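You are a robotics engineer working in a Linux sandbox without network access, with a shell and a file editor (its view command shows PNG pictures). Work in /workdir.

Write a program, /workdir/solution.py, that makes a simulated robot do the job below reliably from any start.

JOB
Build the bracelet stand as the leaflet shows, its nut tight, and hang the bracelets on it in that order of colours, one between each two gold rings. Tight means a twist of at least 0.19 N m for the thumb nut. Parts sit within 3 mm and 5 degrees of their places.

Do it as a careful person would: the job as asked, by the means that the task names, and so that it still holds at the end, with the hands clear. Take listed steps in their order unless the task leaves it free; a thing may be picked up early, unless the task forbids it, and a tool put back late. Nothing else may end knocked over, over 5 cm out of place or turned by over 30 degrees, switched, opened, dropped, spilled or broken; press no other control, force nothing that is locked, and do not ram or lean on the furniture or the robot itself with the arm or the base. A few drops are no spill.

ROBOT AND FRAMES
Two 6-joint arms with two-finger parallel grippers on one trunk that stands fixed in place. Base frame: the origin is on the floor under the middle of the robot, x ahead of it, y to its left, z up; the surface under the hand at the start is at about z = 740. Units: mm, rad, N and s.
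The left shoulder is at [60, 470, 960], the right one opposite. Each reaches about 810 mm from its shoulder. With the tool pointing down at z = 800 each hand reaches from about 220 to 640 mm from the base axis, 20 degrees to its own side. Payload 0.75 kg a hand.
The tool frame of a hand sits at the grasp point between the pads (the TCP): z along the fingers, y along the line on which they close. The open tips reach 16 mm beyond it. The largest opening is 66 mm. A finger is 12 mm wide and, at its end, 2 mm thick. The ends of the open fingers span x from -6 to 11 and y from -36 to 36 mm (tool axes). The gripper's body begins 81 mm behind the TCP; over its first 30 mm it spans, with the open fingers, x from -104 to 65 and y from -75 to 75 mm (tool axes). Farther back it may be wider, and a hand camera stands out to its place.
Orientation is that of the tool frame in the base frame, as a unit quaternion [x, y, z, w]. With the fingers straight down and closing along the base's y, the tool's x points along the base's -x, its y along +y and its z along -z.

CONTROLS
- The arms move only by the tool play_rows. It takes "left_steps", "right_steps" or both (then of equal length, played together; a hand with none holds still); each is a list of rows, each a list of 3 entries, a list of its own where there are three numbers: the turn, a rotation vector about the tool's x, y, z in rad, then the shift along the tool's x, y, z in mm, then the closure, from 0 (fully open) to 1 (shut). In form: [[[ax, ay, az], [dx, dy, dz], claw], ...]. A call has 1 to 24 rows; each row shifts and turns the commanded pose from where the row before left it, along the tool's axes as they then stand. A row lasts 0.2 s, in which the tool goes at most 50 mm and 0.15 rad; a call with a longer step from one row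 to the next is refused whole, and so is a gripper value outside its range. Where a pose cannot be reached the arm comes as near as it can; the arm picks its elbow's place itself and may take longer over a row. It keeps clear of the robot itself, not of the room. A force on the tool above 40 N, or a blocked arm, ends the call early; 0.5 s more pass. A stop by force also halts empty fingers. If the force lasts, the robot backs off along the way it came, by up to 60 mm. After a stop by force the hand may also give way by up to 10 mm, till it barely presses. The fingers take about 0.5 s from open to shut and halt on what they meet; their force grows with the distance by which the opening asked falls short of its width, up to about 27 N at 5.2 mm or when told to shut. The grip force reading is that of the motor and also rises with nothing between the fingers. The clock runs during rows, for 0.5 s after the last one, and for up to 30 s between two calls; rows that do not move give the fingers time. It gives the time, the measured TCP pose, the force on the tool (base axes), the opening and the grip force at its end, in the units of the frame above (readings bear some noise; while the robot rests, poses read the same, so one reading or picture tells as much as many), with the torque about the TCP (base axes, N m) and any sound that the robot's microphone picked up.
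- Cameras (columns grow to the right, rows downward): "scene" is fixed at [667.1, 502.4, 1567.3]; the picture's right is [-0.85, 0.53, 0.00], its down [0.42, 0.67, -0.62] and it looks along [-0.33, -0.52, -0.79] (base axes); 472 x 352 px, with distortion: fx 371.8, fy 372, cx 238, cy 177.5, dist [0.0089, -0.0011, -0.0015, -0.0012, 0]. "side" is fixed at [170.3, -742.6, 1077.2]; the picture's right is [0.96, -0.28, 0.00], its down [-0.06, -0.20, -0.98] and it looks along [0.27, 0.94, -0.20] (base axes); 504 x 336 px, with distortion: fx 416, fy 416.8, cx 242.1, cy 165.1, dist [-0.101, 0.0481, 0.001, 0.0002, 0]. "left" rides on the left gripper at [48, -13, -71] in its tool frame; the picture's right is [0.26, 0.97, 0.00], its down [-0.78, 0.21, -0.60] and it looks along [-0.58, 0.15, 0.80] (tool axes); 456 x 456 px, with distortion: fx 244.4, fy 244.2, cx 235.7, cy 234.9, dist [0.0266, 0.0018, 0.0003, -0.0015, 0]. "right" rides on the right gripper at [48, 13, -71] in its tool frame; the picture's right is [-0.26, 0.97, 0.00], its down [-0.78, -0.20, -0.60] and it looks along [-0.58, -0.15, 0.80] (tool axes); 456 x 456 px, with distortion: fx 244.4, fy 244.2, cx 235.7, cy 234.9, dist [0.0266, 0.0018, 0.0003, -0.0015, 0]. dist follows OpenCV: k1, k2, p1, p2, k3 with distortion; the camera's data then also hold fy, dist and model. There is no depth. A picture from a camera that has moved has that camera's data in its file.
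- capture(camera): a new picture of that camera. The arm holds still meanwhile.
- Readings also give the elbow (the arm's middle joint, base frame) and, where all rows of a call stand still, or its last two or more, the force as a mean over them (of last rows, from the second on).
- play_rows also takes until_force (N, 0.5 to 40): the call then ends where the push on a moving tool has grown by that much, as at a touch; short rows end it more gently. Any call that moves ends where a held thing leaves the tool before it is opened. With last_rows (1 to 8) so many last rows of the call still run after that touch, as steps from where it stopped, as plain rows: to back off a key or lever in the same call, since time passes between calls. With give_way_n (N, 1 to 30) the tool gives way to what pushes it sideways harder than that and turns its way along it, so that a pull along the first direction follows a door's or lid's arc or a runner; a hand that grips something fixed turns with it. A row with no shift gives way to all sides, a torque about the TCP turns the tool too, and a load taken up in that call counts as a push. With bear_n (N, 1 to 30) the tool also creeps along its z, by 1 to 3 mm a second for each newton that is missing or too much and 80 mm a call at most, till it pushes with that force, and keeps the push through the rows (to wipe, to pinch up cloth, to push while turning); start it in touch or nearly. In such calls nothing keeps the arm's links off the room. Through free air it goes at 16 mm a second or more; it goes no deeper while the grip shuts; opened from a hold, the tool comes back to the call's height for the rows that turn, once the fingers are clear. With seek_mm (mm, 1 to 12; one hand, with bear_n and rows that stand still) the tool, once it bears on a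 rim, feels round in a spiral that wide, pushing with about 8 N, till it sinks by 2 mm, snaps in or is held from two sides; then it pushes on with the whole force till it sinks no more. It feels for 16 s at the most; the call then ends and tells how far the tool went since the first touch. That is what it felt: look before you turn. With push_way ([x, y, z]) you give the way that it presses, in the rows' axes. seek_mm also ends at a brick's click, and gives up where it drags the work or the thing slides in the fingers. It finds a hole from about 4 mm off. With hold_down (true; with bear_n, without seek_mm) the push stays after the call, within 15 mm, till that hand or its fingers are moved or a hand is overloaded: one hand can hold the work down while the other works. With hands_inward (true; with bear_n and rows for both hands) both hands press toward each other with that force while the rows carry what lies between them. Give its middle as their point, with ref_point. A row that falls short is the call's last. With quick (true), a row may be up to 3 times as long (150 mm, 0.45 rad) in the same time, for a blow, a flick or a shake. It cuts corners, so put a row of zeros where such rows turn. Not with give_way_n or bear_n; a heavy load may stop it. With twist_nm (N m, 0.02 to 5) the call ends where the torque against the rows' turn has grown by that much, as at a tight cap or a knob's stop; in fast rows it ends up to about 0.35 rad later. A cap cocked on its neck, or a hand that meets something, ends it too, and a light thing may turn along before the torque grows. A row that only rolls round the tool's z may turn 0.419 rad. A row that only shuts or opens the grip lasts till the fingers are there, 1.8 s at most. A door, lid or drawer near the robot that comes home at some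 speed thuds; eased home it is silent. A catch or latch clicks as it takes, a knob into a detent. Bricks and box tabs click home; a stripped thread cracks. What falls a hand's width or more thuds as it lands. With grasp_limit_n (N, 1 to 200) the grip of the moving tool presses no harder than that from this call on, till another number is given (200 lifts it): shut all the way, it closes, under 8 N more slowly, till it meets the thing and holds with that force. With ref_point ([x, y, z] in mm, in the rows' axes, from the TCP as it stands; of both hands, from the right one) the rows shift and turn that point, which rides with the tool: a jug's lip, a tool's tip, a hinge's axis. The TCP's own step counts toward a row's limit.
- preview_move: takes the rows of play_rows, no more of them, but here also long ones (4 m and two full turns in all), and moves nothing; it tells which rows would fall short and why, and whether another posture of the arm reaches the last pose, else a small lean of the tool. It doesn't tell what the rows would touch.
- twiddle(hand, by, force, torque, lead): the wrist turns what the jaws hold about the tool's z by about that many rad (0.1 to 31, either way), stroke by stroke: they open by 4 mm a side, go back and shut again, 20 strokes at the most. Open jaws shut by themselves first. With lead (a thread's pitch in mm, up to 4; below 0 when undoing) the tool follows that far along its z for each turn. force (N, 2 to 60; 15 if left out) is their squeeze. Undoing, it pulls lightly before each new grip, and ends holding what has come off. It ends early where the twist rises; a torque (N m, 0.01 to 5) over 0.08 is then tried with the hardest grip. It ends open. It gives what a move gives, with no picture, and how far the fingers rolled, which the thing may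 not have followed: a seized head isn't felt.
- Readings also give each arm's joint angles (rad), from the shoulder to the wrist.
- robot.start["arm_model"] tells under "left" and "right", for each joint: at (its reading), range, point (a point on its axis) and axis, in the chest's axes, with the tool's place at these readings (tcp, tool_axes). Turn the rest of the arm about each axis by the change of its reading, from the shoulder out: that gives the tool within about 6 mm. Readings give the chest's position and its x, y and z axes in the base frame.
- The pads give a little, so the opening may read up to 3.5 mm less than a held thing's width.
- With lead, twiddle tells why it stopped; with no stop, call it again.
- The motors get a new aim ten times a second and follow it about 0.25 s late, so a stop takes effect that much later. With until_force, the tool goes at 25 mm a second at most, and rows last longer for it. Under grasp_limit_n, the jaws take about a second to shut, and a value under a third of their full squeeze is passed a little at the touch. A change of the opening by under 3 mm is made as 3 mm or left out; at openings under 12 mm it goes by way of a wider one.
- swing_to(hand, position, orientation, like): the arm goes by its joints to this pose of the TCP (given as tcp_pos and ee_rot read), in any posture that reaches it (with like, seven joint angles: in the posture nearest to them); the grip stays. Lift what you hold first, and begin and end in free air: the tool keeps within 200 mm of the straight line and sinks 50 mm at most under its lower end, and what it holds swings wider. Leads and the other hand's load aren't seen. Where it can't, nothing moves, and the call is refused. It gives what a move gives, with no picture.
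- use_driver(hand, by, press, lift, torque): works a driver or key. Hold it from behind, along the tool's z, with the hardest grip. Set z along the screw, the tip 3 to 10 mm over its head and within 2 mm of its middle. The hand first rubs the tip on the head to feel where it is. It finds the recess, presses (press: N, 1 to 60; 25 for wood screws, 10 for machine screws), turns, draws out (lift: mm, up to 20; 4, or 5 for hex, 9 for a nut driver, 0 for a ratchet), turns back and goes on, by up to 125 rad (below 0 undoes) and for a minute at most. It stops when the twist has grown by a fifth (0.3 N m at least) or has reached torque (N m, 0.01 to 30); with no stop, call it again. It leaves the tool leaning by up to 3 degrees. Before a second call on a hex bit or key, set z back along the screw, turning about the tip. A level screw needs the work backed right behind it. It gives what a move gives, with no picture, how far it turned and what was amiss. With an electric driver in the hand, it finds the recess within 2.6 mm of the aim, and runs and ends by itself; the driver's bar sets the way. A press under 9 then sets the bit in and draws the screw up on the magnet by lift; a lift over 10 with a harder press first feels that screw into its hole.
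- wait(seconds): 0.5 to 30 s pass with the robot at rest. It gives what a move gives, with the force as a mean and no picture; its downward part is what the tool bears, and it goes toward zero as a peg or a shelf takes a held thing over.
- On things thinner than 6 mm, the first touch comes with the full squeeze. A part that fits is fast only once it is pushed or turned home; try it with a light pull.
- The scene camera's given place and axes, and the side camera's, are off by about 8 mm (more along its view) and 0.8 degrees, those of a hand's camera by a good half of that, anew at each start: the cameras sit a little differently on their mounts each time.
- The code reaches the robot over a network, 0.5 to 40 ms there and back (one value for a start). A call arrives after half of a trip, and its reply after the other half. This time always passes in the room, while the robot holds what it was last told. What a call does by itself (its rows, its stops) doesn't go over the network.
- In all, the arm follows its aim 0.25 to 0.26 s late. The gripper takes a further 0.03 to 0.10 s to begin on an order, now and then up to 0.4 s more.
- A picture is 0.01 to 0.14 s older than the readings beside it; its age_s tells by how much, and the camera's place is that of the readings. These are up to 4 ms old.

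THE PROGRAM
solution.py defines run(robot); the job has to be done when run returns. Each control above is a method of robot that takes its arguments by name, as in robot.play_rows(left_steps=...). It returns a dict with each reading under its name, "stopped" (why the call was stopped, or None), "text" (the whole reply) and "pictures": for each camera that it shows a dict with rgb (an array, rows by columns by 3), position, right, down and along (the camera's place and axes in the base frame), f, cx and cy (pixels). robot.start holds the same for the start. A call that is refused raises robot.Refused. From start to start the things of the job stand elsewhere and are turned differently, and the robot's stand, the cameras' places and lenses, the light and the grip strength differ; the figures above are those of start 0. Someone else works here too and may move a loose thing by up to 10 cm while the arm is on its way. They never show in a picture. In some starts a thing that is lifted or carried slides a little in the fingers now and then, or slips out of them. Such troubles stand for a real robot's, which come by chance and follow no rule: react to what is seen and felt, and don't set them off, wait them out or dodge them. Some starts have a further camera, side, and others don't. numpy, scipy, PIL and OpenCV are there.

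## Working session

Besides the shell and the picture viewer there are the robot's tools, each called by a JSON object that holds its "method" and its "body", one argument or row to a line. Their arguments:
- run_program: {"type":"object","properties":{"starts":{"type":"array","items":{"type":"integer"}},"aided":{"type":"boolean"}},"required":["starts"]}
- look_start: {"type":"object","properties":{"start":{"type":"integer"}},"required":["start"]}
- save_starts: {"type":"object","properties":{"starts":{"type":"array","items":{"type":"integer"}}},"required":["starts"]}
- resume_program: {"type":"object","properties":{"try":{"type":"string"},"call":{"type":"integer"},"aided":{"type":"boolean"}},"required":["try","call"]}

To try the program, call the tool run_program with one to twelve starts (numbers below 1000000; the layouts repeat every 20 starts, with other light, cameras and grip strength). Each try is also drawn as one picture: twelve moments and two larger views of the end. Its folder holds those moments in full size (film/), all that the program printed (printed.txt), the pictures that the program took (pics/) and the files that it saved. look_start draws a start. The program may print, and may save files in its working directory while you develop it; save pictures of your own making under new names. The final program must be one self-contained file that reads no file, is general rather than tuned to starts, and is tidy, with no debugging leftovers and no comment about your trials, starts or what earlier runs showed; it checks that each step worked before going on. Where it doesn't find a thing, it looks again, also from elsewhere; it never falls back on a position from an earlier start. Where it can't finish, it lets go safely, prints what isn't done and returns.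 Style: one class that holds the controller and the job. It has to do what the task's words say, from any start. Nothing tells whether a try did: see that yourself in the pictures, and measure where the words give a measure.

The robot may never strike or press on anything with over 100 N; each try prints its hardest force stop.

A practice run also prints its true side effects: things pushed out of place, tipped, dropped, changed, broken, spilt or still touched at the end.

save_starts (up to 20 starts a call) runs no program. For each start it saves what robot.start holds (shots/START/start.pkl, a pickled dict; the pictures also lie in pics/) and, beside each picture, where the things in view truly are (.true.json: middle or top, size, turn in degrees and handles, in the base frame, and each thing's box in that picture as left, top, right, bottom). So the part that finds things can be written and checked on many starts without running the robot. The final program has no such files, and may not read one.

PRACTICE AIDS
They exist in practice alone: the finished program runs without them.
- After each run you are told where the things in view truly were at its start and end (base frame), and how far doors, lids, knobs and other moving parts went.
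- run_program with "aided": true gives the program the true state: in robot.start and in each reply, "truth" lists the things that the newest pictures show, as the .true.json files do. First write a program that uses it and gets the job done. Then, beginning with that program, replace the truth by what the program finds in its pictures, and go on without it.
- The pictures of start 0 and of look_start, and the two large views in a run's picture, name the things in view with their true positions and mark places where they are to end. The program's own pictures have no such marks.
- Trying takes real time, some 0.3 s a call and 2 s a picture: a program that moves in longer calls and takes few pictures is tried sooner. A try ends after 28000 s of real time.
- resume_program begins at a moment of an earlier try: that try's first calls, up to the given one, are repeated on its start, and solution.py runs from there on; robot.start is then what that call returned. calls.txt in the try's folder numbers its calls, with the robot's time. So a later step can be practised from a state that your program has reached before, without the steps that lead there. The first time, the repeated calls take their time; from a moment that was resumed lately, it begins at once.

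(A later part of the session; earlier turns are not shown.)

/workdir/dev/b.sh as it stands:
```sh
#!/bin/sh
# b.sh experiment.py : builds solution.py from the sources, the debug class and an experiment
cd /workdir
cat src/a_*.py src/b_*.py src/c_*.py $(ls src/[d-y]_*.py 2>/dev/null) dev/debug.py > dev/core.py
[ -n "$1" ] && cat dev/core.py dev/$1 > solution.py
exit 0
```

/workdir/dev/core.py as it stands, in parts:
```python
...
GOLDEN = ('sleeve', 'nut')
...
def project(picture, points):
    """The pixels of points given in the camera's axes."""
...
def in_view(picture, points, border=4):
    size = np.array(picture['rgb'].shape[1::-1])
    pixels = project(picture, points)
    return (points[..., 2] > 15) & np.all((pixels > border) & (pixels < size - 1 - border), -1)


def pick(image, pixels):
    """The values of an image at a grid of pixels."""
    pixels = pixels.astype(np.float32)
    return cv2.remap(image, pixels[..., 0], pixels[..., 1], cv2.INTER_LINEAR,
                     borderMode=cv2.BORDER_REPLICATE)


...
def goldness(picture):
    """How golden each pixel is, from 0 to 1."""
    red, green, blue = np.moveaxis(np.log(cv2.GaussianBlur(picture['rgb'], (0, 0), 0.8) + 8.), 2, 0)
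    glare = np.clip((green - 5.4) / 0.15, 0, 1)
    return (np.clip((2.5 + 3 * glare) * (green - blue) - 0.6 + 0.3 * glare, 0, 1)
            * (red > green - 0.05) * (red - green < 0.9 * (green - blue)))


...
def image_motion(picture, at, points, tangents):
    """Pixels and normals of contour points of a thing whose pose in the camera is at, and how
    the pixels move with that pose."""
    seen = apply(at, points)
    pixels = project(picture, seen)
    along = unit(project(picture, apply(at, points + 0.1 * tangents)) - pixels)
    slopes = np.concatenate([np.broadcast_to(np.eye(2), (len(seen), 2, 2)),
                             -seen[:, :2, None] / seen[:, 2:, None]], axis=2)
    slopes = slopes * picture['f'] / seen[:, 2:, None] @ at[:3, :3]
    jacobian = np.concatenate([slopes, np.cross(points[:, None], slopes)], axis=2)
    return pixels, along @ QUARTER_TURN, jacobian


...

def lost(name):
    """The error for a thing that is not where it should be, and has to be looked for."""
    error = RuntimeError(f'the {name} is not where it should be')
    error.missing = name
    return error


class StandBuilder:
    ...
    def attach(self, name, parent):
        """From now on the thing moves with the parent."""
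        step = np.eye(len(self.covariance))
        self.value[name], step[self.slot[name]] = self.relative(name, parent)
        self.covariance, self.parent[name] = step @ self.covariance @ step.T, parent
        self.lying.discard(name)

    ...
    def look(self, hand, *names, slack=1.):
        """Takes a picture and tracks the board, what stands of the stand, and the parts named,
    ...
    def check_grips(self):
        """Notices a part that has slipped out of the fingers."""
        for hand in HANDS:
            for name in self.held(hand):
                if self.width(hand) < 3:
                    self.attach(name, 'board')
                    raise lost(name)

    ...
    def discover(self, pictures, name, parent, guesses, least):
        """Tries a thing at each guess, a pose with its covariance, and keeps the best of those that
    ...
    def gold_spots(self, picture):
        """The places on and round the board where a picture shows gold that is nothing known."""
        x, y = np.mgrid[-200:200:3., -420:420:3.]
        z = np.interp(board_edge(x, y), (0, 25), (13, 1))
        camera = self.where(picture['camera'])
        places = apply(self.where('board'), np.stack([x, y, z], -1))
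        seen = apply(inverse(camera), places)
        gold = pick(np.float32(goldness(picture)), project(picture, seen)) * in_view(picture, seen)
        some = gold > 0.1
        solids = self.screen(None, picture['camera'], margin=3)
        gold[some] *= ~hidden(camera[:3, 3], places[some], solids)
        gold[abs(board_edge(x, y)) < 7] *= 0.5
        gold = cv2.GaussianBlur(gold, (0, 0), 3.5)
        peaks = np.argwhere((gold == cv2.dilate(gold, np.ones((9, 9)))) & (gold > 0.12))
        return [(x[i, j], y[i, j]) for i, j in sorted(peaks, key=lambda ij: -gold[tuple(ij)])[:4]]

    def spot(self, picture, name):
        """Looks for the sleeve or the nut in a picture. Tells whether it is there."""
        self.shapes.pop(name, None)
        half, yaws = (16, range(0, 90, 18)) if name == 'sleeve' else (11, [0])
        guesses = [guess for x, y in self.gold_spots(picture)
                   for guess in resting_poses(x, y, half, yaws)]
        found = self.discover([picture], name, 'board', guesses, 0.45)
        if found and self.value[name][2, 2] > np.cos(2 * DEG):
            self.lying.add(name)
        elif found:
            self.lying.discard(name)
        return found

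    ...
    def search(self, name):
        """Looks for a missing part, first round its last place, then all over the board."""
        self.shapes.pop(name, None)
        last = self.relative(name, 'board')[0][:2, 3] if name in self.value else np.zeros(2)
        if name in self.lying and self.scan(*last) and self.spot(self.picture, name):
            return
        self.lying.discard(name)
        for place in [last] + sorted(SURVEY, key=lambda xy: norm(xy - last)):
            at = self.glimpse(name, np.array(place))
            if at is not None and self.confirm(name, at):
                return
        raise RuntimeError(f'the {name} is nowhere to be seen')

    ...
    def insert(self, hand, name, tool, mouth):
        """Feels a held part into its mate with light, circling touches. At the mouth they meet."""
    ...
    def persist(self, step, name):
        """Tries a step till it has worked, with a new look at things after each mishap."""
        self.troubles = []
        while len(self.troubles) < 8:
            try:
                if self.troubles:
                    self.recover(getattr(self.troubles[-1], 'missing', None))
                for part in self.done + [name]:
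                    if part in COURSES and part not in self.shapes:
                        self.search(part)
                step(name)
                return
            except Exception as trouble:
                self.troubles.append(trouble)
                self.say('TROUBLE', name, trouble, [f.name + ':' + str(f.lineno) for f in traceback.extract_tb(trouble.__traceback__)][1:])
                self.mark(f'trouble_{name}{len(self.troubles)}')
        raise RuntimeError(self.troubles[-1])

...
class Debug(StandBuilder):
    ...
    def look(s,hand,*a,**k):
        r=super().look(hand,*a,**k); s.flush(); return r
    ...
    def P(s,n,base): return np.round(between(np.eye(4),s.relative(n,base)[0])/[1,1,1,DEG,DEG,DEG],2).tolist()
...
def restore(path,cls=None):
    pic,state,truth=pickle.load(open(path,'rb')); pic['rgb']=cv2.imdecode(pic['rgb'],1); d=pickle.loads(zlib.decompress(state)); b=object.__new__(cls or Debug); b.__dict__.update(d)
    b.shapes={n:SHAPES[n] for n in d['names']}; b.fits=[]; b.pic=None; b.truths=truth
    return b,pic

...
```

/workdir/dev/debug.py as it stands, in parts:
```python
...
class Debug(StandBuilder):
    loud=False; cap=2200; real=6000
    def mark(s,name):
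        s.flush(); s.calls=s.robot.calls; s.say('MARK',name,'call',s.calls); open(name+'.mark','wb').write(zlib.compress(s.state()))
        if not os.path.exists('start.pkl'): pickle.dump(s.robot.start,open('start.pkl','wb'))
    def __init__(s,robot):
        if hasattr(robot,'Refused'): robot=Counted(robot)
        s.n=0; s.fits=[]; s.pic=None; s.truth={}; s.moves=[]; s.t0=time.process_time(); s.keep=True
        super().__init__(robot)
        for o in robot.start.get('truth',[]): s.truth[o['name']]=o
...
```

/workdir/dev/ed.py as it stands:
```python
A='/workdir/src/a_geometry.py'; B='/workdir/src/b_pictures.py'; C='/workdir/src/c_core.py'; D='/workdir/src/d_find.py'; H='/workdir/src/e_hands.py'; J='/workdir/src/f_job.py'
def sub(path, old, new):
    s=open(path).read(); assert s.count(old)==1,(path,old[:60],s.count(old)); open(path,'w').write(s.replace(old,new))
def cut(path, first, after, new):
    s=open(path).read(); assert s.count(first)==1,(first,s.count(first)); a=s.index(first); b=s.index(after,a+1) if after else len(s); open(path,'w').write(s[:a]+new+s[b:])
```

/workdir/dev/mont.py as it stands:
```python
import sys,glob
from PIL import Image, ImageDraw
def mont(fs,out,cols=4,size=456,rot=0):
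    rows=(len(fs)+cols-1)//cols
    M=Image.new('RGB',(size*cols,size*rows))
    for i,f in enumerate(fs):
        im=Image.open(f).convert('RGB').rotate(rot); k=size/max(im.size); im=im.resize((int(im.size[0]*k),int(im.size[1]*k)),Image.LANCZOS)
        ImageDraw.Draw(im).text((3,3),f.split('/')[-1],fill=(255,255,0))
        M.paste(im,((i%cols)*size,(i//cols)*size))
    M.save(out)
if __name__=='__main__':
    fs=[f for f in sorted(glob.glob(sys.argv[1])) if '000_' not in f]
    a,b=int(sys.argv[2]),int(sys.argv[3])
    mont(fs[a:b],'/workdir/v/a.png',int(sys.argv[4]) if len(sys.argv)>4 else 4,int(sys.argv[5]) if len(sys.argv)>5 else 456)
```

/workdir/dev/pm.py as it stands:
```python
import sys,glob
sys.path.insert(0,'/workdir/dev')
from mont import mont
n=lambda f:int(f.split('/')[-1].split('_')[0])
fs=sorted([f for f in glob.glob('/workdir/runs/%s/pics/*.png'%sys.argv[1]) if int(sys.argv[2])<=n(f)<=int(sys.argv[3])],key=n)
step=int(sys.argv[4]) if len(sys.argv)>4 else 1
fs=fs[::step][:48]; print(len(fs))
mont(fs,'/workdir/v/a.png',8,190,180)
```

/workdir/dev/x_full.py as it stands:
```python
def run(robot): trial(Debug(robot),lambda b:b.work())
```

```bash
cd /workdir && python - <<'E'
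exec(open('dev/ed.py').read())
sub(C,"def lost(name):","def lost(name, how='is not where it should be'):")
sub(C,"f'the {name} is not where it should be'","f'the {name} {how}'")
sub(C,"""                    self.attach(name, 'board')
                    raise lost(name)""","""                    self.attach(name, 'board')
                    raise lost(name, 'has slipped out of the fingers')""")
sub(J,"""                self.troubles.append(trouble)
""","""                print(f'Mishap: {trouble}.')
                self.troubles.append(trouble)
""")
sub(D,'''        """The places on and round the board where a picture shows gold that is nothing known."""
''','''        """The places on and round the board where a picture shows gold, or the white glare on a
        small shiny face, that is nothing known."""
''')
sub(D,"""        gold = pick(np.float32(goldness(picture)), project(picture, seen)) * in_view(picture, seen)
""","""        pixels = project(picture, seen)
        white = pick(picture['rgb'].min(2), pixels)
        glare = cv2.morphologyEx(white, cv2.MORPH_TOPHAT, np.ones((15, 15))) > 90
        gold = (pick(np.float32(goldness(picture)), pixels) + glare / 2) * in_view(picture, seen)
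""")
E
sh dev/b.sh; cat > dev/gs.py <<'E'
import sys; sys.path.insert(0,'/workdir/dev')
from core import *
import os; os.chdir('/workdir/v')
for n in range(4,21):
    b,pic=restore('/workdir/runs/056_start65/p%03d.pkl'%n); b.capture=lambda c:pic; b.flush=lambda:None
    for g in GOLDEN: b.shapes.pop(g,None)
    b.look(pic['camera'].split()[0])
    print(n,np.array(b.gold_spots(pic)).tolist(),[(g,b.P(g,'board')[:3]) for g in GOLDEN if b.spot(pic,g)])
E
python dev/gs.py
```

```text
4 [[28.0, 318.0], [97.0, 225.0]] [('sleeve', [29.56, 321.67, -3.98])]
5 [] []
6 [[97.0, 225.0]] [('nut', [99.22, 225.19, 7.97])]
7 [] []
8 [[103.0, 219.0]] []
9 [[97.0, 222.0], [-173.0, -225.0], [70.0, -129.0], [184.0, -180.0]] [('sleeve', [173.06, -181.79, -3.97])]
10 [[73.0, -174.0], [58.0, -306.0], [67.0, -267.0]] []
11 [[31.0, 321.0], [100.0, 225.0]] [('nut', [100.59, 224.86, 8.0])]
12 [[4.0, -93.0]] []
13 [[100.0, 225.0], [-200.0, -42.0]] []
14 [[46.0, -93.0], [-41.0, -87.0], [64.0, -222.0]] []
15 [[100.0, 222.0]] []
16 [[199.0, -219.0]] []
17 [[106.0, 222.0]] []
18 [[199.0, -243.0]] []
19 [[70.0, -204.0]] []
20 [[103.0, 201.0]] []
```

```bash
cd /workdir && tail -60 v/log.txt | grep FOUND | cut -c1-210 | head -24
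```

```text
[  20.1] FOUND sleeve [26.58, 290.46, 7.97, -0.16, -0.3, 40.03] [(2.84, 0.81, 67, [37.0, 300.0, 8.0]), (2.84, 0.8, 67, [37.0, 300.0, 8.0])]
[ 110.3] FOUND sleeve [29.74, 287.31, -3.96, -0.02, 0.01, 41.22] [(1.85, 0.58, 48, [28.0, 294.0, -4.0]), (1.83, 0.57, 48, [28.0, 294.0, -4.0])]
[  21.3] FOUND sleeve [29.56, 321.67, -3.98, 0.27, -0.06, 64.37] [(2.69, [0.76], [28.0, 318.0, -4.0], [0.0, 0.0, 1.0]), (2.68, [0.75], [28.0, 327.0, -4.0], [0.0, 0.0, 1.0])]
[  21.3] NOT FOUND nut  [(1.37, [0.61], [101.0, 225.0, 8.0], [0.0, 0.0, 1.0]), (1.36, [0.61], [92.0, 225.0, 8.0], [0.0, 0.0, 1.0])]
[  29.5] NOT FOUND sleeve  []
[  29.5] NOT FOUND nut  []
[  32.0] NOT FOUND sleeve  [(0.52, [0.23], [92.0, 225.0, 8.0], [0.0, 0.0, 1.0]), (0.51, [0.23], [101.0, 225.0, 8.0], [0.0, 0.0, 1.0])]
[  32.0] FOUND nut [99.22, 225.19, 7.97, -0.01, 0.03, 1.52] [(1.34, [0.54], [101.0, 225.0, 8.0], [0.0, 0.0, 1.0]), (1.32, [0.54], [92.0, 225.0, 8.0], [0.0, 0.0, 1.0])]
[  34.4] NOT FOUND sleeve  []
[  34.4] NOT FOUND nut  []
[  38.8] NOT FOUND sleeve  [(0.88, [0.41], [101.0, 219.0, 8.0], [0.0, 0.0, 1.0]), (0.82, [0.48], [92.0, 219.0, 8.0], [0.0, 0.0, 1.0])]
[  38.8] NOT FOUND nut  [(0.63, [0.41], [92.0, 219.0, 8.0], [0.0, 0.0, 1.0]), (0.27, [0.21], [110.0, 219.0, 8.0], [0.0, 0.0, 1.0])]
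[  43.8] FOUND sleeve [173.06, -181.79, -3.97, 0.0, 0.0, 90.11] [(1.15, [0.48], [172.0, -180.0, -4.0], [0.0, 0.0, 1.0]), (1.11, [0.47], [177.0, -180.0, -4.0], [0.0, 0.0, 1.0])]
[  43.8] NOT FOUND nut  [(1.08, [0.63], [101.0, 222.0, 8.0], [0.0, 0.0, 1.0]), (0.98, [0.58], [92.0, 222.0, 8.0], [0.0, 0.0, 1.0])]
[  62.1] NOT FOUND sleeve  [(0.93, [0.45], [67.0, -260.0, 8.0], [0.0, 0.0, 1.0]), (0.93, [0.41], [65.0, -174.0, 8.0], [0.0, 0.0, 1.0])]
[  62.1] NOT FOUND nut  [(1.05, [0.6], [65.0, -174.0, 8.0], [0.0, 0.0, 1.0]), (0.74, [0.41], [58.0, -317.0, -1.0], [0.0, -0.3, 0.9])]
[  70.7] NOT FOUND sleeve  [(1.07, [0.44], [31.0, 327.0, -4.0], [0.0, 0.0, 1.0]), (1.05, [0.43], [31.0, 322.0, -4.0], [0.0, 0.0, 1.0])]
[  70.7] FOUND nut [100.59, 224.86, 8.0, 0.02, -0.01, 1.61] [(1.33, [0.57], [101.0, 225.0, 8.0], [0.0, 0.0, 1.0]), (1.31, [0.56], [110.0, 225.0, 8.0], [0.0, 0.0, 1.0])]
[  75.6] NOT FOUND sleeve  [(0.78, [0.33], [2.0, -93.0, 8.0], [0.0, 0.0, 1.0]), (0.77, [0.33], [-7.0, -93.0, 8.0], [0.0, 0.0, 1.0])]
[  75.6] NOT FOUND nut  [(0.65, [0.32], [-7.0, -93.0, 8.0], [0.0, 0.0, 1.0]), (0.58, [0.3], [2.0, -93.0, 8.0], [0.0, 0.0, 1.0])]
[  80.3] NOT FOUND sleeve  [(0.93, [0.38], [101.0, 225.0, 8.0], [0.0, 0.0, 1.0]), (0.87, [0.37], [101.0, 225.0, 8.0], [0.0, 0.0, 1.0])]
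[  80.3] NOT FOUND nut  [(1.47, [0.71], [110.0, 225.0, 8.0], [0.0, 0.0, 1.0]), (1.31, [0.67], [101.0, 225.0, 8.0], [0.0, 0.0, 1.0])]
[  85.2] NOT FOUND sleeve  [(1.02, [0.44], [47.0, -93.0, 8.0], [0.0, 0.0, 1.0]), (1.0, [0.43], [47.0, -93.0, 8.0], [0.0, 0.0, 1.0])]
[  85.2] NOT FOUND nut  [(0.84, [0.47], [56.0, -93.0, 8.0], [0.0, 0.0, 1.0]), (0.83, [0.47], [38.0, -93.0, 8.0], [0.0, 0.0, 1.0])]
```

```bash
cd /workdir && for f in runs/*/log.txt; do awk -v f=$f '/MARK board/{exit} / FOUND (sleeve|nut)/ && !/NOT/ {match($0,/\[\([0-9.]+, \[?[0-9.]+/); printf "%s %s; ", $4=="sleeve"||$3=="sleeve"?"S":"N", substr($0,RSTART+2,RLENGTH-2)}' $f; done | fold -w 200
```

```text
S 1.49, 0.67; N 1.59, 0.55; S 1.94, 0.66; N 1.58, 0.56; S 2.84, 0.8; N 1.83, 0.63; S 1.86, 0.58; S 1.86, 0.58; S 1.84, 0.58; S 1.86, 0.58; S 1.85, 0.58; S 1.87, 0.76; N 1.77, 0.6; S 2.34, 0.68; N 1.52
, 0.54; S 1.8, 0.59; S 1.73, 0.54; N 1.77, 0.55; S 2.08, 0.7; N 1.57, 0.56; S 2.06, 0.65; N 1.48, 0.58; S 2.64, 0.76; N 1.81, 0.62; S 2.54, 0.74; S 1.62, 0.68; N 1.79, 0.61; S 1.95, 0.59; S 2.0, 0.6; 
N 1.75, 0.54; N 1.63, 0.64; S 1.96, 0.63; S 2.09, 0.63; S 2.16, 0.67; S 2.02, 0.64; S 2.13, 0.66; S 1.91, 0.66; N 1.61, 0.57; S 1.88, 0.61; N 1.62, 0.51; S 2.05, 0.69; N 1.2, 0.48; S 2.69, 0.75; N 1.4
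2, 0.48; S 1.96, 0.87; N 1.36, 0.55; S 2.39, 0.72; N 1.48, 0.49; S 2.44, 0.69; N 1.35, 0.51; S 1.78, 0.55; N 1.45, 0.48; S 2.48, 0.82; N 1.58, 0.62; S 2.25, 0.69; N 1.44, 0.48; S 2.04, 0.68; N 1.55, 0
.61; S 2.32, 0.68; N 1.68, 0.54; S 2.68, 0.79; N 1.17, 0.46; S 2.02, 0.64; N 1.83, 0.58; S 1.97, 0.7; N 1.34, 0.54; S 2.06, 0.63; N 1.64, 0.53; N 1.42, 0.53; S 1.58, 0.53; S 1.79, 0.56; N 1.59, 0.52; 
S 2.68, 0.79; N 1.5, 0.57; N 1.59, 0.52; S 1.42, 0.47; S 1.45, 0.63; N 1.68, 0.61; N 1.68, 0.54; S 2.06, 0.64; S 2.41, 0.7; N 1.4, 0.56; N 1.51, 0.5; S 2.02, 0.64; S 1.51, 0.53; N 1.49, 0.59; N 1.51, 
0.5; S 1.91, 0.61; S 3.07, 0.94; N 1.25, 0.52; N 1.53, 0.5; S 1.28, 0.46; S 1.95, 0.67; N 1.37, 0.55; N 1.59, 0.52; S 1.96, 0.65; S 2.63, 0.76; N 1.71, 0.65; N 1.63, 0.52; S 1.72, 0.54; S 2.25, 0.85; 
N 1.32, 0.54; N 1.38, 0.46; S 2.19, 0.67; S 1.8, 0.58; N 1.4, 0.56; N 1.72, 0.55; S 1.55, 0.5; S 2.7, 0.84; N 1.55, 0.58; N 1.52, 0.5; S 1.38, 0.49; S 1.92, [0.6; N 1.52, [0.6; S 1.78, [0.67; N 1.4, [
0.56; S 2.03, [0.66; N 1.39, [0.56; S 2.7, [0.84; N 1.31, [0.55; S 2.69, [0.8; N 1.55, [0.59; S 1.7, [0.69; N 1.57, [0.58; S 2.8, [0.86; N 1.37, [0.57; S 2.85, [0.79; N 1.27, [0.53; S 2.01, [0.69; N 1
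.34, [0.55; S 1.18, [0.53; N 1.39, [0.58; S 2.28, [0.86; N 1.07, [0.46; S 2.47, [0.78; N 1.49, [0.56; S 5.74, [0.64; S 6.77, [0.65; N 2.64, [0.49; S 1.17, [0.45; N 1.56, [0.61; S 1.96, [0.63; N 1.3, [
0.54; S 1.67, [0.69; N 1.39, [0.54; S 2.21, [0.72; N 1.21, [0.48; N 1.39, [0.52; S 2.21, [0.66; S 1.98, [0.61; N 1.36, [0.59; S 2.86, [0.88; N 1.45, [0.56; S 2.03, [0.62; N 1.44, [0.57; N 1.36, [0.57;
 S 2.41, [0.71; S 2.39, [0.77; N 1.38, [0.57; S 1.68, [0.61; N 1.44, [0.57; S 2.49, [0.78; N 1.5, [0.57; S 2.78, [0.77; 
```

```bash
cd /workdir && for f in runs/0[3-5]*/log.txt; do awk '/MARK post/{on=1} /MARK sleeve/{exit} on && / FOUND sleeve/ {match($0,/\[\([0-9.]+, \[?[0-9.]+/); printf "%s; ", substr($0,RSTART+2,RLENGTH-2)}' $f; done | fold -w 200
```

```text
1.86, 0.58; 1.86, 0.58; 1.84, 0.58; 1.86, 0.58; 1.85, 0.58; 2.34, 0.68; 1.73, 0.54; 2.06, 0.65; 2.54, 0.74; 1.95, 0.59; 2.0, 0.6; 2.09, 0.63; 2.16, 0.67; 2.02, 0.64; 2.13, 0.66; 1.88, 0.61; 2.69, 0.75
; 2.39, 0.72; 1.78, 0.55; 2.25, 0.69; 2.32, 0.68; 2.02, 0.64; 2.06, 0.63; 1.79, 0.56; 1.21, [0.41; 6.63, [0.64; 4.94, [0.41; 1.9, [0.61; 2.78, [0.78; 2.45, [0.7; 2.47, [0.71; 2.54, [0.72; 2.46, [0.7; 
2.58, [0.73; 2.58, [0.73; 2.56, [0.73; 1.35, [0.49; 1.37, [0.48; 1.02, [0.37; 6.63, [0.58; 6.31, [0.52; 1.38, [0.5; 1.15, [0.41; 2.24, [0.39; 6.26, [0.49; 1.94, [0.62; 2.12, [0.66; 1.78, [0.63; 1.53, 
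[0.53; 0.86, [0.35; 1.69, [0.32; 1.56, [0.21; 0.84, [0.15; 1.51, [0.26; 1.67, [0.4; 5.14, [0.52; 6.18, [0.57; 1.24, [0.43; 1.55, [0.51; 2.82, [0.79; 2.36, [0.69; 2.04, [0.62; 1.77, [0.55; 1.25, [0.46;
 1.39, [0.49; 1.03, [0.37; 1.73, [0.54; 1.78, [0.56; 2.84, [0.78; 1.73, [0.58; 1.76, [0.57; 1.03, [0.41; 1.8, [0.58; 0.9, [0.35; 7.04, [0.65; 6.24, [0.6; 1.16, [0.39; 1.24, [0.42; 6.27, [0.55; 5.88, [
0.47; 
```

```bash
cd /workdir && python - <<'E'
exec(open('dev/ed.py').read())
sub(D,"def spot(self, picture, name):","def spot(self, picture, name, least=0.45):")
sub(D,"found = self.discover([picture], name, 'board', guesses, 0.45)","found = self.discover([picture], name, 'board', guesses, least)")
sub(D,"""                    self.spot(self.picture, name)
""","""                    self.spot(self.picture, name, 0.52 if name == 'sleeve' else 0.45)
""")
E
python dev/final.py; for r in 76 74 77 67; do echo "== $r"; python - <<E
import re
t=0;out=[]
for l in open('runs/054_start$r/calls.txt'):
    n,s,_,k=l.split()[:4]; s=float(s)
    if s-t>11: out.append('%s@%d(+%d)'%(n,s,s-t))
    t=s
print(' '.join(out))
E
done
```

```text
unused {'__init__', 'run', '_'}
undefined {'StandBuilder', 'trouble', 'refusal'}
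no such attribute set()
unused in survey {'seen'}
2203 lines
== 76
96@226(+15)
== 74
444@797(+16) 453@831(+14) 772@1394(+12) 789@1429(+12)
== 77

== 67
110@224(+14)
```

```bash
cd /workdir && python dev/pm.py 054_start74 520 1100 5
```

```text
30
```

View /workdir/v/a.png

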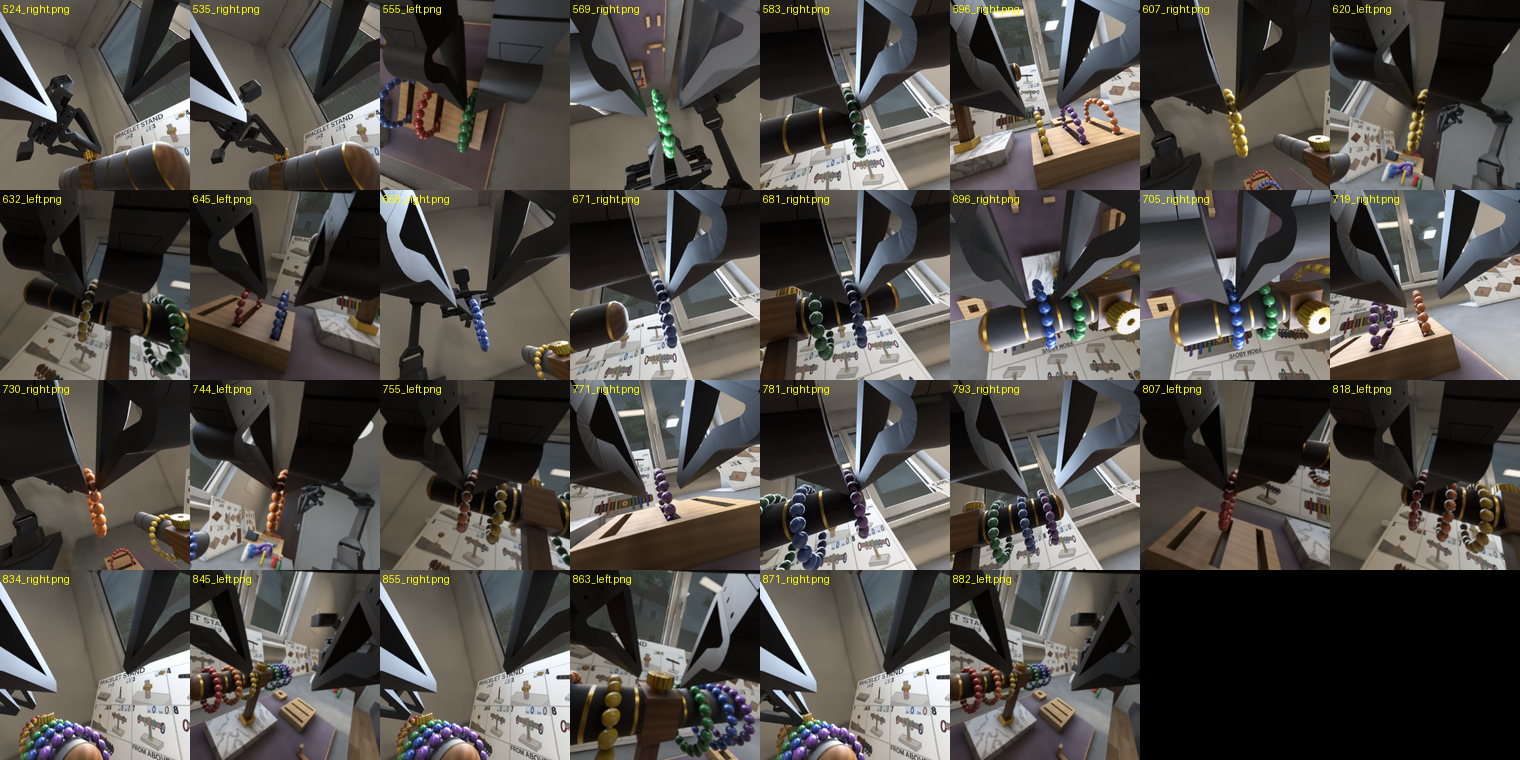

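```bash
cd /workdir && rm -rf runs/054_*/pics runs/055_* runs/056_*/pics && sed -i 's/loud=False; cap=2200; real=6000/loud=False; cap=3500; real=9000/' dev/debug.py && sh dev/b.sh x_full.py && du -sh runs
```

```text
407M	runs
```

{"method": "run_program", "body": {
  "starts": [73,75,78,79,80,81,82,83,84,85,86,87]
}}

```text
start 73: the program ran to its end; ended at 1347 s after 715 calls; force stops 0; side effects: none; picture: runs/057_start73/film.png
truly, at the start (base frame, mm): square post middle [538.0, -175.0, 846.0], turned -90.0 degrees; square sleeve middle [514.0, 320.0, 760.0], turned -81.0 degrees; velvet bar middle [330.0, 35.0, 780.0], turned -90.0 degrees; bead bracelet middle [427.0, 230.0, 792.0], turned -172.0 degrees; bead bracelet middle [427.0, -210.0, 792.0], turned -172.0 degrees; bead bracelet middle [427.0, -110.0, 792.0], turned -172.0 degrees; bead bracelet middle [427.0, 280.0, 792.0], turned -172.0 degrees; bead bracelet middle [427.0, 180.0, 792.0], turned -172.0 degrees; bead bracelet middle [427.0, -160.0, 792.0], turned -172.0 degrees; thumb nut middle [535.0, 260.0, 760.0], turned 90.0 degrees; bracelet board middle [435.0, 35.0, 761.0], turned -90.0 degrees; marble foot middle [495.0, 35.0, 765.0], turned -90.0 degrees
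truly, at the end (base frame, mm): square post middle [495.0, 35.0, 850.0], turned -91.0 degrees; square sleeve middle [495.0, 35.0, 786.0], turned -1.0 degrees; velvet bar middle [495.0, 35.0, 913.0], turned 89.0 degrees; bead bracelet middle [496.0, 139.0, 905.0], turned 0.0 degrees; bead bracelet middle [495.0, 107.0, 905.0], turned 179.0 degrees; bead bracelet middle [496.0, 74.0, 905.0], turned -180.0 degrees; bead bracelet middle [496.0, -5.0, 905.0], turned 178.0 degrees; bead bracelet middle [494.0, -37.0, 905.0], turned 178.0 degrees; bead bracelet middle [494.0, -69.0, 905.0], turned -2.0 degrees; thumb nut middle [495.0, 35.0, 941.0], turned 125.0 degrees
Mishap: the bar has slipped out of the fingers.
[ 212.5] TROUBLE bar the bar has slipped out of the fingers ['mount:1941', 'lower:1918', 'bring:1905', 'travel:1325', 'follow:2291', 'follow:1202', 'play:2285', 'play:1157', 'check_grips:1167']
Mishap: there is no room to take the green.
[ 873.0] TROUBLE green there is no room to take the green ['hang:2115', 'thread:2093', 'fetch:1844', 'pick_up:1773', 'take:1731']
cpu 135.640773128

start 75: the program ran to its end; ended at 1304 s after 717 calls; force stops 0; side effects: none; picture: runs/057_start75/film.png
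truly, at the start (base frame, mm): square post middle [538.0, -175.0, 846.0], turned -90.0 degrees; square sleeve middle [573.0, 333.0, 755.0], turned -19.0 degrees; velvet bar middle [330.0, 35.0, 780.0], turned -90.0 degrees; bead bracelet middle [427.0, 230.0, 792.0], turned -173.0 degrees; bead bracelet middle [427.0, -210.0, 792.0], turned -173.0 degrees; bead bracelet middle [427.0, -110.0, 792.0], turned -173.0 degrees; bead bracelet middle [427.0, 280.0, 792.0], turned -173.0 degrees; bead bracelet middle [427.0, 180.0, 792.0], turned -173.0 degrees; bead bracelet middle [427.0, -160.0, 792.0], turned -173.0 degrees; thumb nut middle [535.0, 260.0, 760.0], turned 90.0 degrees; bracelet board middle [435.0, 35.0, 761.0], turned -90.0 degrees; marble foot middle [495.0, 35.0, 765.0], turned -90.0 degrees
truly, at the end (base frame, mm): square post middle [495.0, 35.0, 850.0], turned -91.0 degrees; square sleeve middle [495.0, 35.0, 786.0], turned -91.0 degrees; velvet bar middle [495.0, 35.0, 913.0], turned -91.0 degrees; bead bracelet middle [496.0, 140.0, 905.0], turned -1.0 degrees; bead bracelet middle [496.0, 106.0, 905.0], turned -177.0 degrees; bead bracelet middle [495.0, 74.0, 905.0], turned -176.0 degrees; bead bracelet middle [494.0, -4.0, 905.0], turned 178.0 degrees; bead bracelet middle [494.0, -37.0, 905.0], turned -4.0 degrees; bead bracelet middle [493.0, -69.0, 905.0], turned -3.0 degrees; thumb nut middle [495.0, 35.0, 941.0], turned 128.0 degrees
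Mishap: the nut is not where it should be.
[ 270.4] TROUBLE nut the nut is not where it should be ['tighten:2044', 'start_nut:1962', 'bring:1901', 'fetch:1844', 'pick_up:1773', 'take:1728', 'watch:1710']
Mishap: there is no room to take the green.
[ 845.1] TROUBLE green there is no room to take the green ['hang:2115', 'thread:2093', 'fetch:1844', 'pick_up:1773', 'take:1731']
cpu 125.11752946600001

start 78: the program ran to its end; ended at 1198 s after 678 calls; force stops 0; side effects: none; picture: runs/057_start78/film.png
truly, at the start (base frame, mm): square post middle [538.0, -125.0, 846.0], turned -90.0 degrees; square sleeve middle [533.0, 256.0, 760.0], turned -105.0 degrees; velvet bar middle [330.0, 85.0, 780.0], turned -90.0 degrees; bead bracelet middle [427.0, 280.0, 792.0], turned -174.0 degrees; bead bracelet middle [427.0, -160.0, 792.0], turned -174.0 degrees; bead bracelet middle [427.0, -60.0, 792.0], turned -174.0 degrees; bead bracelet middle [427.0, 330.0, 792.0], turned -174.0 degrees; bead bracelet middle [427.0, 230.0, 792.0], turned -174.0 degrees; bead bracelet middle [427.0, -110.0, 792.0], turned -174.0 degrees; thumb nut middle [535.0, 310.0, 760.0], turned 90.0 degrees; bracelet board middle [435.0, 85.0, 761.0], turned -90.0 degrees; marble foot middle [495.0, 85.0, 765.0], turned -90.0 degrees; bracelet stand leaflet middle [723.0, 102.0, 873.0], turned -98.0 degrees
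truly, at the end (base frame, mm): square post middle [495.0, 85.0, 850.0], turned 0.0 degrees; square sleeve middle [495.0, 85.0, 786.0], turned -1.0 degrees; velvet bar middle [495.0, 85.0, 913.0], turned -90.0 degrees; bead bracelet middle [496.0, 189.0, 905.0], turned 0.0 degrees; bead bracelet middle [495.0, 157.0, 905.0], turned 0.0 degrees; bead bracelet middle [495.0, 124.0, 905.0], turned 0.0 degrees; bead bracelet middle [496.0, 47.0, 905.0], turned 0.0 degrees; bead bracelet middle [495.0, 14.0, 905.0], turned -1.0 degrees; bead bracelet middle [495.0, -19.0, 905.0], turned -1.0 degrees; thumb nut middle [495.0, 85.0, 941.0], turned 118.0 degrees; oil vial middle [445.0, -595.0, 774.0], turned -90.0 degrees; bracelet board middle [435.0, 85.0, 761.0], turned -90.0 degrees; polish bottle middle [545.0, -560.0, 781.0], turned -90.0 degrees; marble foot middle [495.0, 85.0, 765.0], turned -90.0 degrees
Mishap: there is no room to take the red.
[1118.3] TROUBLE red there is no room to take the red ['hang:2115', 'thread:2093', 'fetch:1844', 'pick_up:1773', 'take:1731']
cpu 108.229625529

start 79: the program ran to its end; ended at 1331 s after 772 calls; force stops 0; side effects: none; picture: runs/057_start79/film.png
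truly, at the start (base frame, mm): square post middle [538.0, -175.0, 846.0], turned -90.0 degrees; square sleeve middle [509.0, 350.0, 748.0], turned 143.0 degrees; velvet bar middle [330.0, 35.0, 780.0], turned -90.0 degrees; bead bracelet middle [427.0, 230.0, 792.0], turned -177.0 degrees; bead bracelet middle [427.0, -210.0, 792.0], turned -177.0 degrees; bead bracelet middle [427.0, -110.0, 792.0], turned -177.0 degrees; bead bracelet middle [427.0, 280.0, 792.0], turned -177.0 degrees; bead bracelet middle [427.0, 180.0, 792.0], turned -177.0 degrees; bead bracelet middle [427.0, -160.0, 792.0], turned -177.0 degrees; thumb nut middle [518.0, 278.0, 760.0], turned -109.0 degrees; bracelet board middle [435.0, 35.0, 761.0], turned -90.0 degrees; marble foot middle [495.0, 35.0, 765.0], turned -90.0 degrees; bracelet stand leaflet middle [728.0, -47.0, 873.0], turned -84.0 degrees
truly, at the end (base frame, mm): square post middle [495.0, 35.0, 850.0], turned -91.0 degrees; square sleeve middle [495.0, 35.0, 786.0], turned 178.0 degrees; velvet bar middle [495.0, 35.0, 913.0], turned -91.0 degrees; bead bracelet middle [496.0, 139.0, 905.0], turned -1.0 degrees; bead bracelet middle [496.0, 107.0, 905.0], turned 178.0 degrees; bead bracelet middle [496.0, 74.0, 905.0], turned 179.0 degrees; bead bracelet middle [495.0, -3.0, 905.0], turned 179.0 degrees; bead bracelet middle [495.0, -37.0, 905.0], turned -2.0 degrees; bead bracelet middle [494.0, -69.0, 905.0], turned -2.0 degrees; thumb nut middle [495.0, 35.0, 941.0], turned -56.0 degrees; oil vial middle [445.0, -645.0, 774.0], turned -90.0 degrees
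Mishap: there is no room to take the green.
[ 845.1] TROUBLE green there is no room to take the green ['hang:2115', 'thread:2093', 'fetch:1844', 'pick_up:1773', 'take:1731']
cpu 122.24645092499999

start 80: the program ran to its end; ended at 1308 s after 719 calls; force stops 0; side effects: none; picture: runs/057_start80/film.png
truly, at the start (base frame, mm): square post middle [538.0, -175.0, 846.0], turned -90.0 degrees; square sleeve middle [461.0, 324.0, 760.0], turned 131.0 degrees; velvet bar middle [330.0, 35.0, 780.0], turned -90.0 degrees; bead bracelet middle [427.0, 230.0, 792.0], turned -171.0 degrees; bead bracelet middle [427.0, -210.0, 792.0], turned -171.0 degrees; bead bracelet middle [427.0, -110.0, 792.0], turned -171.0 degrees; bead bracelet middle [427.0, 280.0, 792.0], turned -171.0 degrees; bead bracelet middle [427.0, 180.0, 792.0], turned -171.0 degrees; bead bracelet middle [427.0, -160.0, 792.0], turned -171.0 degrees; thumb nut middle [535.0, 260.0, 760.0], turned 90.0 degrees; bracelet board middle [435.0, 35.0, 761.0], turned -90.0 degrees; marble foot middle [495.0, 35.0, 765.0], turned -90.0 degrees; bracelet stand leaflet middle [714.0, -20.0, 873.0], turned -85.0 degrees
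truly, at the end (base frame, mm): square post middle [495.0, 35.0, 850.0], turned -91.0 degrees; square sleeve middle [494.0, 35.0, 786.0], turned 179.0 degrees; velvet bar middle [495.0, 35.0, 913.0], turned -90.0 degrees; bead bracelet middle [494.0, 138.0, 905.0], turned 1.0 degrees; bead bracelet middle [494.0, 107.0, 905.0], turned -3.0 degrees; bead bracelet middle [495.0, 74.0, 905.0], turned -175.0 degrees; bead bracelet middle [495.0, -4.0, 905.0], turned -180.0 degrees; bead bracelet middle [495.0, -37.0, 905.0], turned -176.0 degrees; bead bracelet middle [495.0, -69.0, 905.0], turned -1.0 degrees; thumb nut middle [495.0, 35.0, 941.0], turned 120.0 degrees; oil vial middle [445.0, -645.0, 774.0], turned -90.0 degrees
Mishap: there is no room to take the green.
[ 850.9] TROUBLE green there is no room to take the green ['hang:2115', 'thread:2093', 'fetch:1844', 'pick_up:1773', 'take:1731']
cpu 132.838091876

start 81: the program ran to its end; ended at 1399 s after 770 calls; force stops 0; side effects: none; picture: runs/057_start81/film.png
truly, at the start (base frame, mm): square post middle [638.0, -175.0, 846.0], turned -90.0 degrees; square sleeve middle [370.0, 42.0, 748.0], turned 132.0 degrees; velvet bar middle [430.0, 35.0, 780.0], turned -90.0 degrees; bead bracelet middle [527.0, 230.0, 792.0], turned -178.0 degrees; bead bracelet middle [527.0, -210.0, 792.0], turned -178.0 degrees; bead bracelet middle [527.0, -110.0, 792.0], turned -178.0 degrees; bead bracelet middle [527.0, 280.0, 792.0], turned -178.0 degrees; bead bracelet middle [527.0, 180.0, 792.0], turned -178.0 degrees; bead bracelet middle [527.0, -160.0, 792.0], turned -178.0 degrees; thumb nut middle [631.0, 245.0, 760.0], turned -30.0 degrees; bracelet board middle [535.0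, 35.0, 761.0], turned -90.0 degrees; marble foot middle [595.0, 35.0, 765.0], turned -90.0 degrees
truly, at the end (base frame, mm): square post middle [595.0, 35.0, 850.0], turned -90.0 degrees; square sleeve middle [595.0, 35.0, 786.0], turned 179.0 degrees; velvet bar middle [595.0, 35.0, 913.0], turned -90.0 degrees; bead bracelet middle [595.0, 139.0, 905.0], turned 0.0 degrees; bead bracelet middle [595.0, 106.0, 905.0], turned -179.0 degrees; bead bracelet middle [596.0, 74.0, 905.0], turned 180.0 degrees; bead bracelet middle [596.0, -5.0, 905.0], turned 179.0 degrees; bead bracelet middle [594.0, -37.0, 905.0], turned 179.0 degrees; bead bracelet middle [595.0, -70.0, 905.0], turned -2.0 degrees; thumb nut middle [595.0, 35.0, 941.0], turned 93.0 degrees
cpu 113.105695481

start 82: the program ran to its end; ended at 1286 s after 735 calls; force stops 0; side effects: none; picture: runs/057_start82/film.png
truly, at the start (base frame, mm): square post middle [538.0, -175.0, 846.0], turned -90.0 degrees; square sleeve middle [390.0, 336.0, 756.0], turned -38.0 degrees; velvet bar middle [330.0, 35.0, 780.0], turned -90.0 degrees; bead bracelet middle [427.0, 230.0, 792.0], turned -173.0 degrees; bead bracelet middle [427.0, -210.0, 792.0], turned -173.0 degrees; bead bracelet middle [427.0, -110.0, 792.0], turned -173.0 degrees; bead bracelet middle [427.0, 280.0, 792.0], turned -173.0 degrees; bead bracelet middle [427.0, 180.0, 792.0], turned -173.0 degrees; bead bracelet middle [427.0, -160.0, 792.0], turned -173.0 degrees; thumb nut middle [550.0, 249.0, 760.0], turned 124.0 degrees; bracelet board middle [435.0, 35.0, 761.0], turned -90.0 degrees; marble foot middle [495.0, 35.0, 765.0], turned -90.0 degrees
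truly, at the end (base frame, mm): square post middle [495.0, 35.0, 850.0], turned -90.0 degrees; square sleeve middle [495.0, 35.0, 786.0], turned 179.0 degrees; velvet bar middle [495.0, 35.0, 913.0], turned -90.0 degrees; bead bracelet middle [495.0, 139.0, 905.0], turned 0.0 degrees; bead bracelet middle [495.0, 107.0, 905.0], turned -5.0 degrees; bead bracelet middle [495.0, 74.0, 905.0], turned -5.0 degrees; bead bracelet middle [495.0, -4.0, 905.0], turned -176.0 degrees; bead bracelet middle [494.0, -35.0, 905.0], turned 164.0 degrees; bead bracelet middle [494.0, -68.0, 905.0], turned -3.0 degrees; thumb nut middle [495.0, 35.0, 941.0], turned 174.0 degrees
cpu 131.405603216

start 83: the program ran to its end; ended at 1300 s after 748 calls; force stops 0; side effects: none; picture: runs/057_start83/film.png
truly, at the start (base frame, mm): square post middle [538.0, -175.0, 846.0], turned -90.0 degrees; square sleeve middle [521.0, 312.0, 760.0], turned 178.0 degrees; velvet bar middle [330.0, 35.0, 780.0], turned -90.0 degrees; bead bracelet middle [427.0, 230.0, 792.0], turned -172.0 degrees; bead bracelet middle [427.0, -210.0, 792.0], turned -172.0 degrees; bead bracelet middle [427.0, -110.0, 792.0], turned -172.0 degrees; bead bracelet middle [427.0, 280.0, 792.0], turned -172.0 degrees; bead bracelet middle [427.0, 180.0, 792.0], turned -172.0 degrees; bead bracelet middle [427.0, -160.0, 792.0], turned -172.0 degrees; thumb nut middle [535.0, 260.0, 760.0], turned 90.0 degrees; bracelet board middle [435.0, 35.0, 761.0], turned -90.0 degrees; marble foot middle [495.0, 35.0, 765.0], turned -90.0 degrees; bracelet stand leaflet middle [712.0, -48.0, 873.0], turned -84.0 degrees
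truly, at the end (base frame, mm): square post middle [495.0, 35.0, 850.0], turned -90.0 degrees; square sleeve middle [495.0, 35.0, 786.0], turned 179.0 degrees; velvet bar middle [495.0, 35.0, 913.0], turned -90.0 degrees; bead bracelet middle [496.0, 140.0, 905.0], turned 0.0 degrees; bead bracelet middle [495.0, 107.0, 905.0], turned -176.0 degrees; bead bracelet middle [495.0, 75.0, 905.0], turned -1.0 degrees; bead bracelet middle [495.0, -4.0, 905.0], turned 179.0 degrees; bead bracelet middle [494.0, -36.0, 905.0], turned -3.0 degrees; bead bracelet middle [494.0, -69.0, 905.0], turned -2.0 degrees; thumb nut middle [495.0, 35.0, 941.0], turned 117.0 degrees
Mishap: there is no room to take the green.
[ 831.2] TROUBLE green there is no room to take the green ['hang:2115', 'thread:2093', 'fetch:1844', 'pick_up:1773', 'take:1731']
cpu 121.331009989

start 84: the program ran to its end; ended at 1335 s after 797 calls; force stops 0; side effects: none; picture: runs/057_start84/film.png
truly, at the start (base frame, mm): square post middle [538.0, -175.0, 846.0], turned -90.0 degrees; square sleeve middle [600.0, 329.0, 748.0], turned -50.0 degrees; velvet bar middle [330.0, 35.0, 780.0], turned -90.0 degrees; bead bracelet middle [427.0, 230.0, 792.0], turned -178.0 degrees; bead bracelet middle [427.0, -210.0, 792.0], turned -178.0 degrees; bead bracelet middle [427.0, -110.0, 792.0], turned -178.0 degrees; bead bracelet middle [427.0, 280.0, 792.0], turned -178.0 degrees; bead bracelet middle [427.0, 180.0, 792.0], turned -178.0 degrees; bead bracelet middle [427.0, -160.0, 792.0], turned -178.0 degrees; thumb nut middle [527.0, 241.0, 760.0], turned -166.0 degrees; bracelet board middle [435.0, 35.0, 761.0], turned -90.0 degrees; marble foot middle [495.0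, 35.0, 765.0], turned -90.0 degrees
truly, at the end (base frame, mm): square post middle [495.0, 35.0, 850.0], turned -91.0 degrees; square sleeve middle [495.0, 35.0, 786.0], turned -1.0 degrees; velvet bar middle [495.0, 35.0, 913.0], turned -89.0 degrees; bead bracelet middle [493.0, 139.0, 905.0], turned 2.0 degrees; bead bracelet middle [493.0, 107.0, 905.0], turned 0.0 degrees; bead bracelet middle [495.0, 74.0, 905.0], turned -176.0 degrees; bead bracelet middle [495.0, -4.0, 905.0], turned 180.0 degrees; bead bracelet middle [495.0, -36.0, 905.0], turned 3.0 degrees; bead bracelet middle [495.0, -69.0, 905.0], turned -1.0 degrees; thumb nut middle [495.0, 35.0, 941.0], turned -115.0 degrees
Mishap: there is no room to take the green.
[ 861.4] TROUBLE green there is no room to take the green ['hang:2115', 'thread:2093', 'fetch:1844', 'pick_up:1773', 'take:1731']
cpu 137.4867353

start 85: the program ran to its end; ended at 1479 s after 845 calls; force stops 0; side effects: none; picture: runs/057_start85/film.png
truly, at the start (base frame, mm): square post middle [638.0, -175.0, 846.0], turned -90.0 degrees; square sleeve middle [564.0, 356.0, 748.0], turned 64.0 degrees; velvet bar middle [430.0, 35.0, 780.0], turned -90.0 degrees; bead bracelet middle [527.0, 230.0, 792.0], turned -178.0 degrees; bead bracelet middle [527.0, -210.0, 792.0], turned -178.0 degrees; bead bracelet middle [527.0, -110.0, 792.0], turned -178.0 degrees; bead bracelet middle [527.0, 280.0, 792.0], turned -178.0 degrees; bead bracelet middle [527.0, 180.0, 792.0], turned -178.0 degrees; bead bracelet middle [527.0, -160.0, 792.0], turned -178.0 degrees; thumb nut middle [635.0, 260.0, 760.0], turned 90.0 degrees; bracelet board middle [535.0, 35.0, 761.0], turned -90.0 degrees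; marble foot middle [595.0, 35.0, 765.0], turned -90.0 degrees
truly, at the end (base frame, mm): square post middle [594.0, 35.0, 850.0], turned -92.0 degrees; square sleeve middle [594.0, 35.0, 786.0], turned 87.0 degrees; velvet bar middle [594.0, 35.0, 913.0], turned -91.0 degrees; bead bracelet middle [595.0, 138.0, 905.0], turned 1.0 degrees; bead bracelet middle [595.0, 105.0, 905.0], turned 179.0 degrees; bead bracelet middle [595.0, 74.0, 905.0], turned 180.0 degrees; bead bracelet middle [594.0, -4.0, 905.0], turned 178.0 degrees; bead bracelet middle [593.0, -36.0, 905.0], turned 178.0 degrees; bead bracelet middle [593.0, -68.0, 905.0], turned 0.0 degrees; thumb nut middle [594.0, 35.0, 941.0], turned 113.0 degrees
Mishap: the sleeve is not where it should be.
[ 115.1] TROUBLE sleeve the sleeve is not where it should be ['mount:1941', 'lower:1918', 'bring:1901', 'fetch:1844', 'pick_up:1773', 'take:1728', 'watch:1710']
Mishap: there is no room to take the purple.
[1339.3] TROUBLE purple there is no room to take the purple ['hang:2115', 'thread:2093', 'fetch:1844', 'pick_up:1773', 'take:1731']
cpu 115.494104271

start 86: the program ran to its end; ended at 1421 s after 773 calls; force stops 0; side effects: none; picture: runs/057_start86/film.png
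truly, at the start (base frame, mm): square post middle [538.0, -125.0, 846.0], turned -90.0 degrees; square sleeve middle [586.0, -31.0, 755.0], turned -93.0 degrees; velvet bar middle [330.0, 85.0, 780.0], turned -90.0 degrees; bead bracelet middle [427.0, 280.0, 792.0], turned 179.0 degrees; bead bracelet middle [427.0, -160.0, 792.0], turned 179.0 degrees; bead bracelet middle [427.0, -60.0, 792.0], turned 179.0 degrees; bead bracelet middle [427.0, 330.0, 792.0], turned 179.0 degrees; bead bracelet middle [427.0, 230.0, 792.0], turned 179.0 degrees; bead bracelet middle [427.0, -110.0, 792.0], turned 179.0 degrees; thumb nut middle [535.0, 310.0, 760.0], turned 90.0 degrees; bracelet board middle [435.0, 85.0, 761.0], turned -90.0 degrees; marble foot middle [495.0, 85.0, 765.0], turned -90.0 degrees; bracelet stand leaflet middle [719.0, 97.0, 873.0], turned -90.0 degrees
truly, at the end (base frame, mm): square post middle [495.0, 85.0, 850.0], turned 0.0 degrees; square sleeve middle [495.0, 85.0, 786.0], turned -90.0 degrees; velvet bar middle [495.0, 85.0, 913.0], turned -90.0 degrees; bead bracelet middle [496.0, 189.0, 905.0], turned -1.0 degrees; bead bracelet middle [496.0, 157.0, 905.0], turned -1.0 degrees; bead bracelet middle [496.0, 125.0, 905.0], turned -1.0 degrees; bead bracelet middle [496.0, 47.0, 905.0], turned -1.0 degrees; bead bracelet middle [495.0, 15.0, 905.0], turned 0.0 degrees; bead bracelet middle [496.0, -17.0, 905.0], turned 0.0 degrees; thumb nut middle [495.0, 85.0, 941.0], turned 121.0 degrees; oil vial middle [445.0, -595.0, 774.0], turned -90.0 degrees; bracelet board middle [435.0, 85.0, 761.0], turned -90.0 degrees; polish bottle middle [545.0, -560.0, 781.0], turned -90.0 degrees; marble foot middle [495.0, 85.0, 765.0], turned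 -90.0 degrees
Mishap: the sleeve has slipped out of the fingers.
[ 134.5] TROUBLE sleeve the sleeve has slipped out of the fingers ['mount:1941', 'lower:1918', 'bring:1905', 'travel:1325', 'follow:2291', 'follow:1202', 'play:2285', 'play:1157', 'check_grips:1167']
Mishap: a place is out of reach.
[ 267.6] TROUBLE sleeve a place is out of reach ['mount:1941', 'lower:1921', 'move:1244', 'trace:1230', 'reaching:171']
cpu 156.298761672

start 87: the program ran to its end; ended at 1391 s after 803 calls; force stops 0; side effects: none; picture: runs/057_start87/film.png
truly, at the start (base frame, mm): square post middle [588.0, -125.0, 846.0], turned -90.0 degrees; square sleeve middle [634.0, 311.0, 756.0], turned -90.0 degrees; velvet bar middle [380.0, 85.0, 780.0], turned -90.0 degrees; bead bracelet middle [477.0, 280.0, 792.0], turned -173.0 degrees; bead bracelet middle [477.0, -160.0, 792.0], turned -173.0 degrees; bead bracelet middle [477.0, -60.0, 792.0], turned -173.0 degrees; bead bracelet middle [477.0, 330.0, 792.0], turned -173.0 degrees; bead bracelet middle [477.0, 230.0, 792.0], turned -173.0 degrees; bead bracelet middle [477.0, -110.0, 792.0], turned -173.0 degrees; thumb nut middle [578.0, 330.0, 760.0], turned 36.0 degrees; bracelet board middle [485.0, 85.0, 761.0], turned -90.0 degrees; marble foot middle [545.0, 85.0, 765.0], turned -90.0 degrees
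truly, at the end (base frame, mm): square post middle [545.0, 85.0, 850.0], turned -92.0 degrees; square sleeve middle [545.0, 85.0, 786.0], turned 179.0 degrees; velvet bar middle [545.0, 85.0, 913.0], turned -89.0 degrees; bead bracelet middle [544.0, 187.0, 905.0], turned 1.0 degrees; bead bracelet middle [543.0, 157.0, 905.0], turned -178.0 degrees; bead bracelet middle [545.0, 124.0, 905.0], turned 1.0 degrees; bead bracelet middle [546.0, 47.0, 905.0], turned -180.0 degrees; bead bracelet middle [545.0, 14.0, 905.0], turned 179.0 degrees; bead bracelet middle [546.0, -18.0, 905.0], turned -1.0 degrees; thumb nut middle [545.0, 85.0, 941.0], turned 83.0 degrees; oil vial middle [495.0, -595.0, 774.0], turned -90.0 degrees; bracelet board middle [485.0, 85.0, 761.0], turned -90.0 degrees
cpu 129.72895914
```

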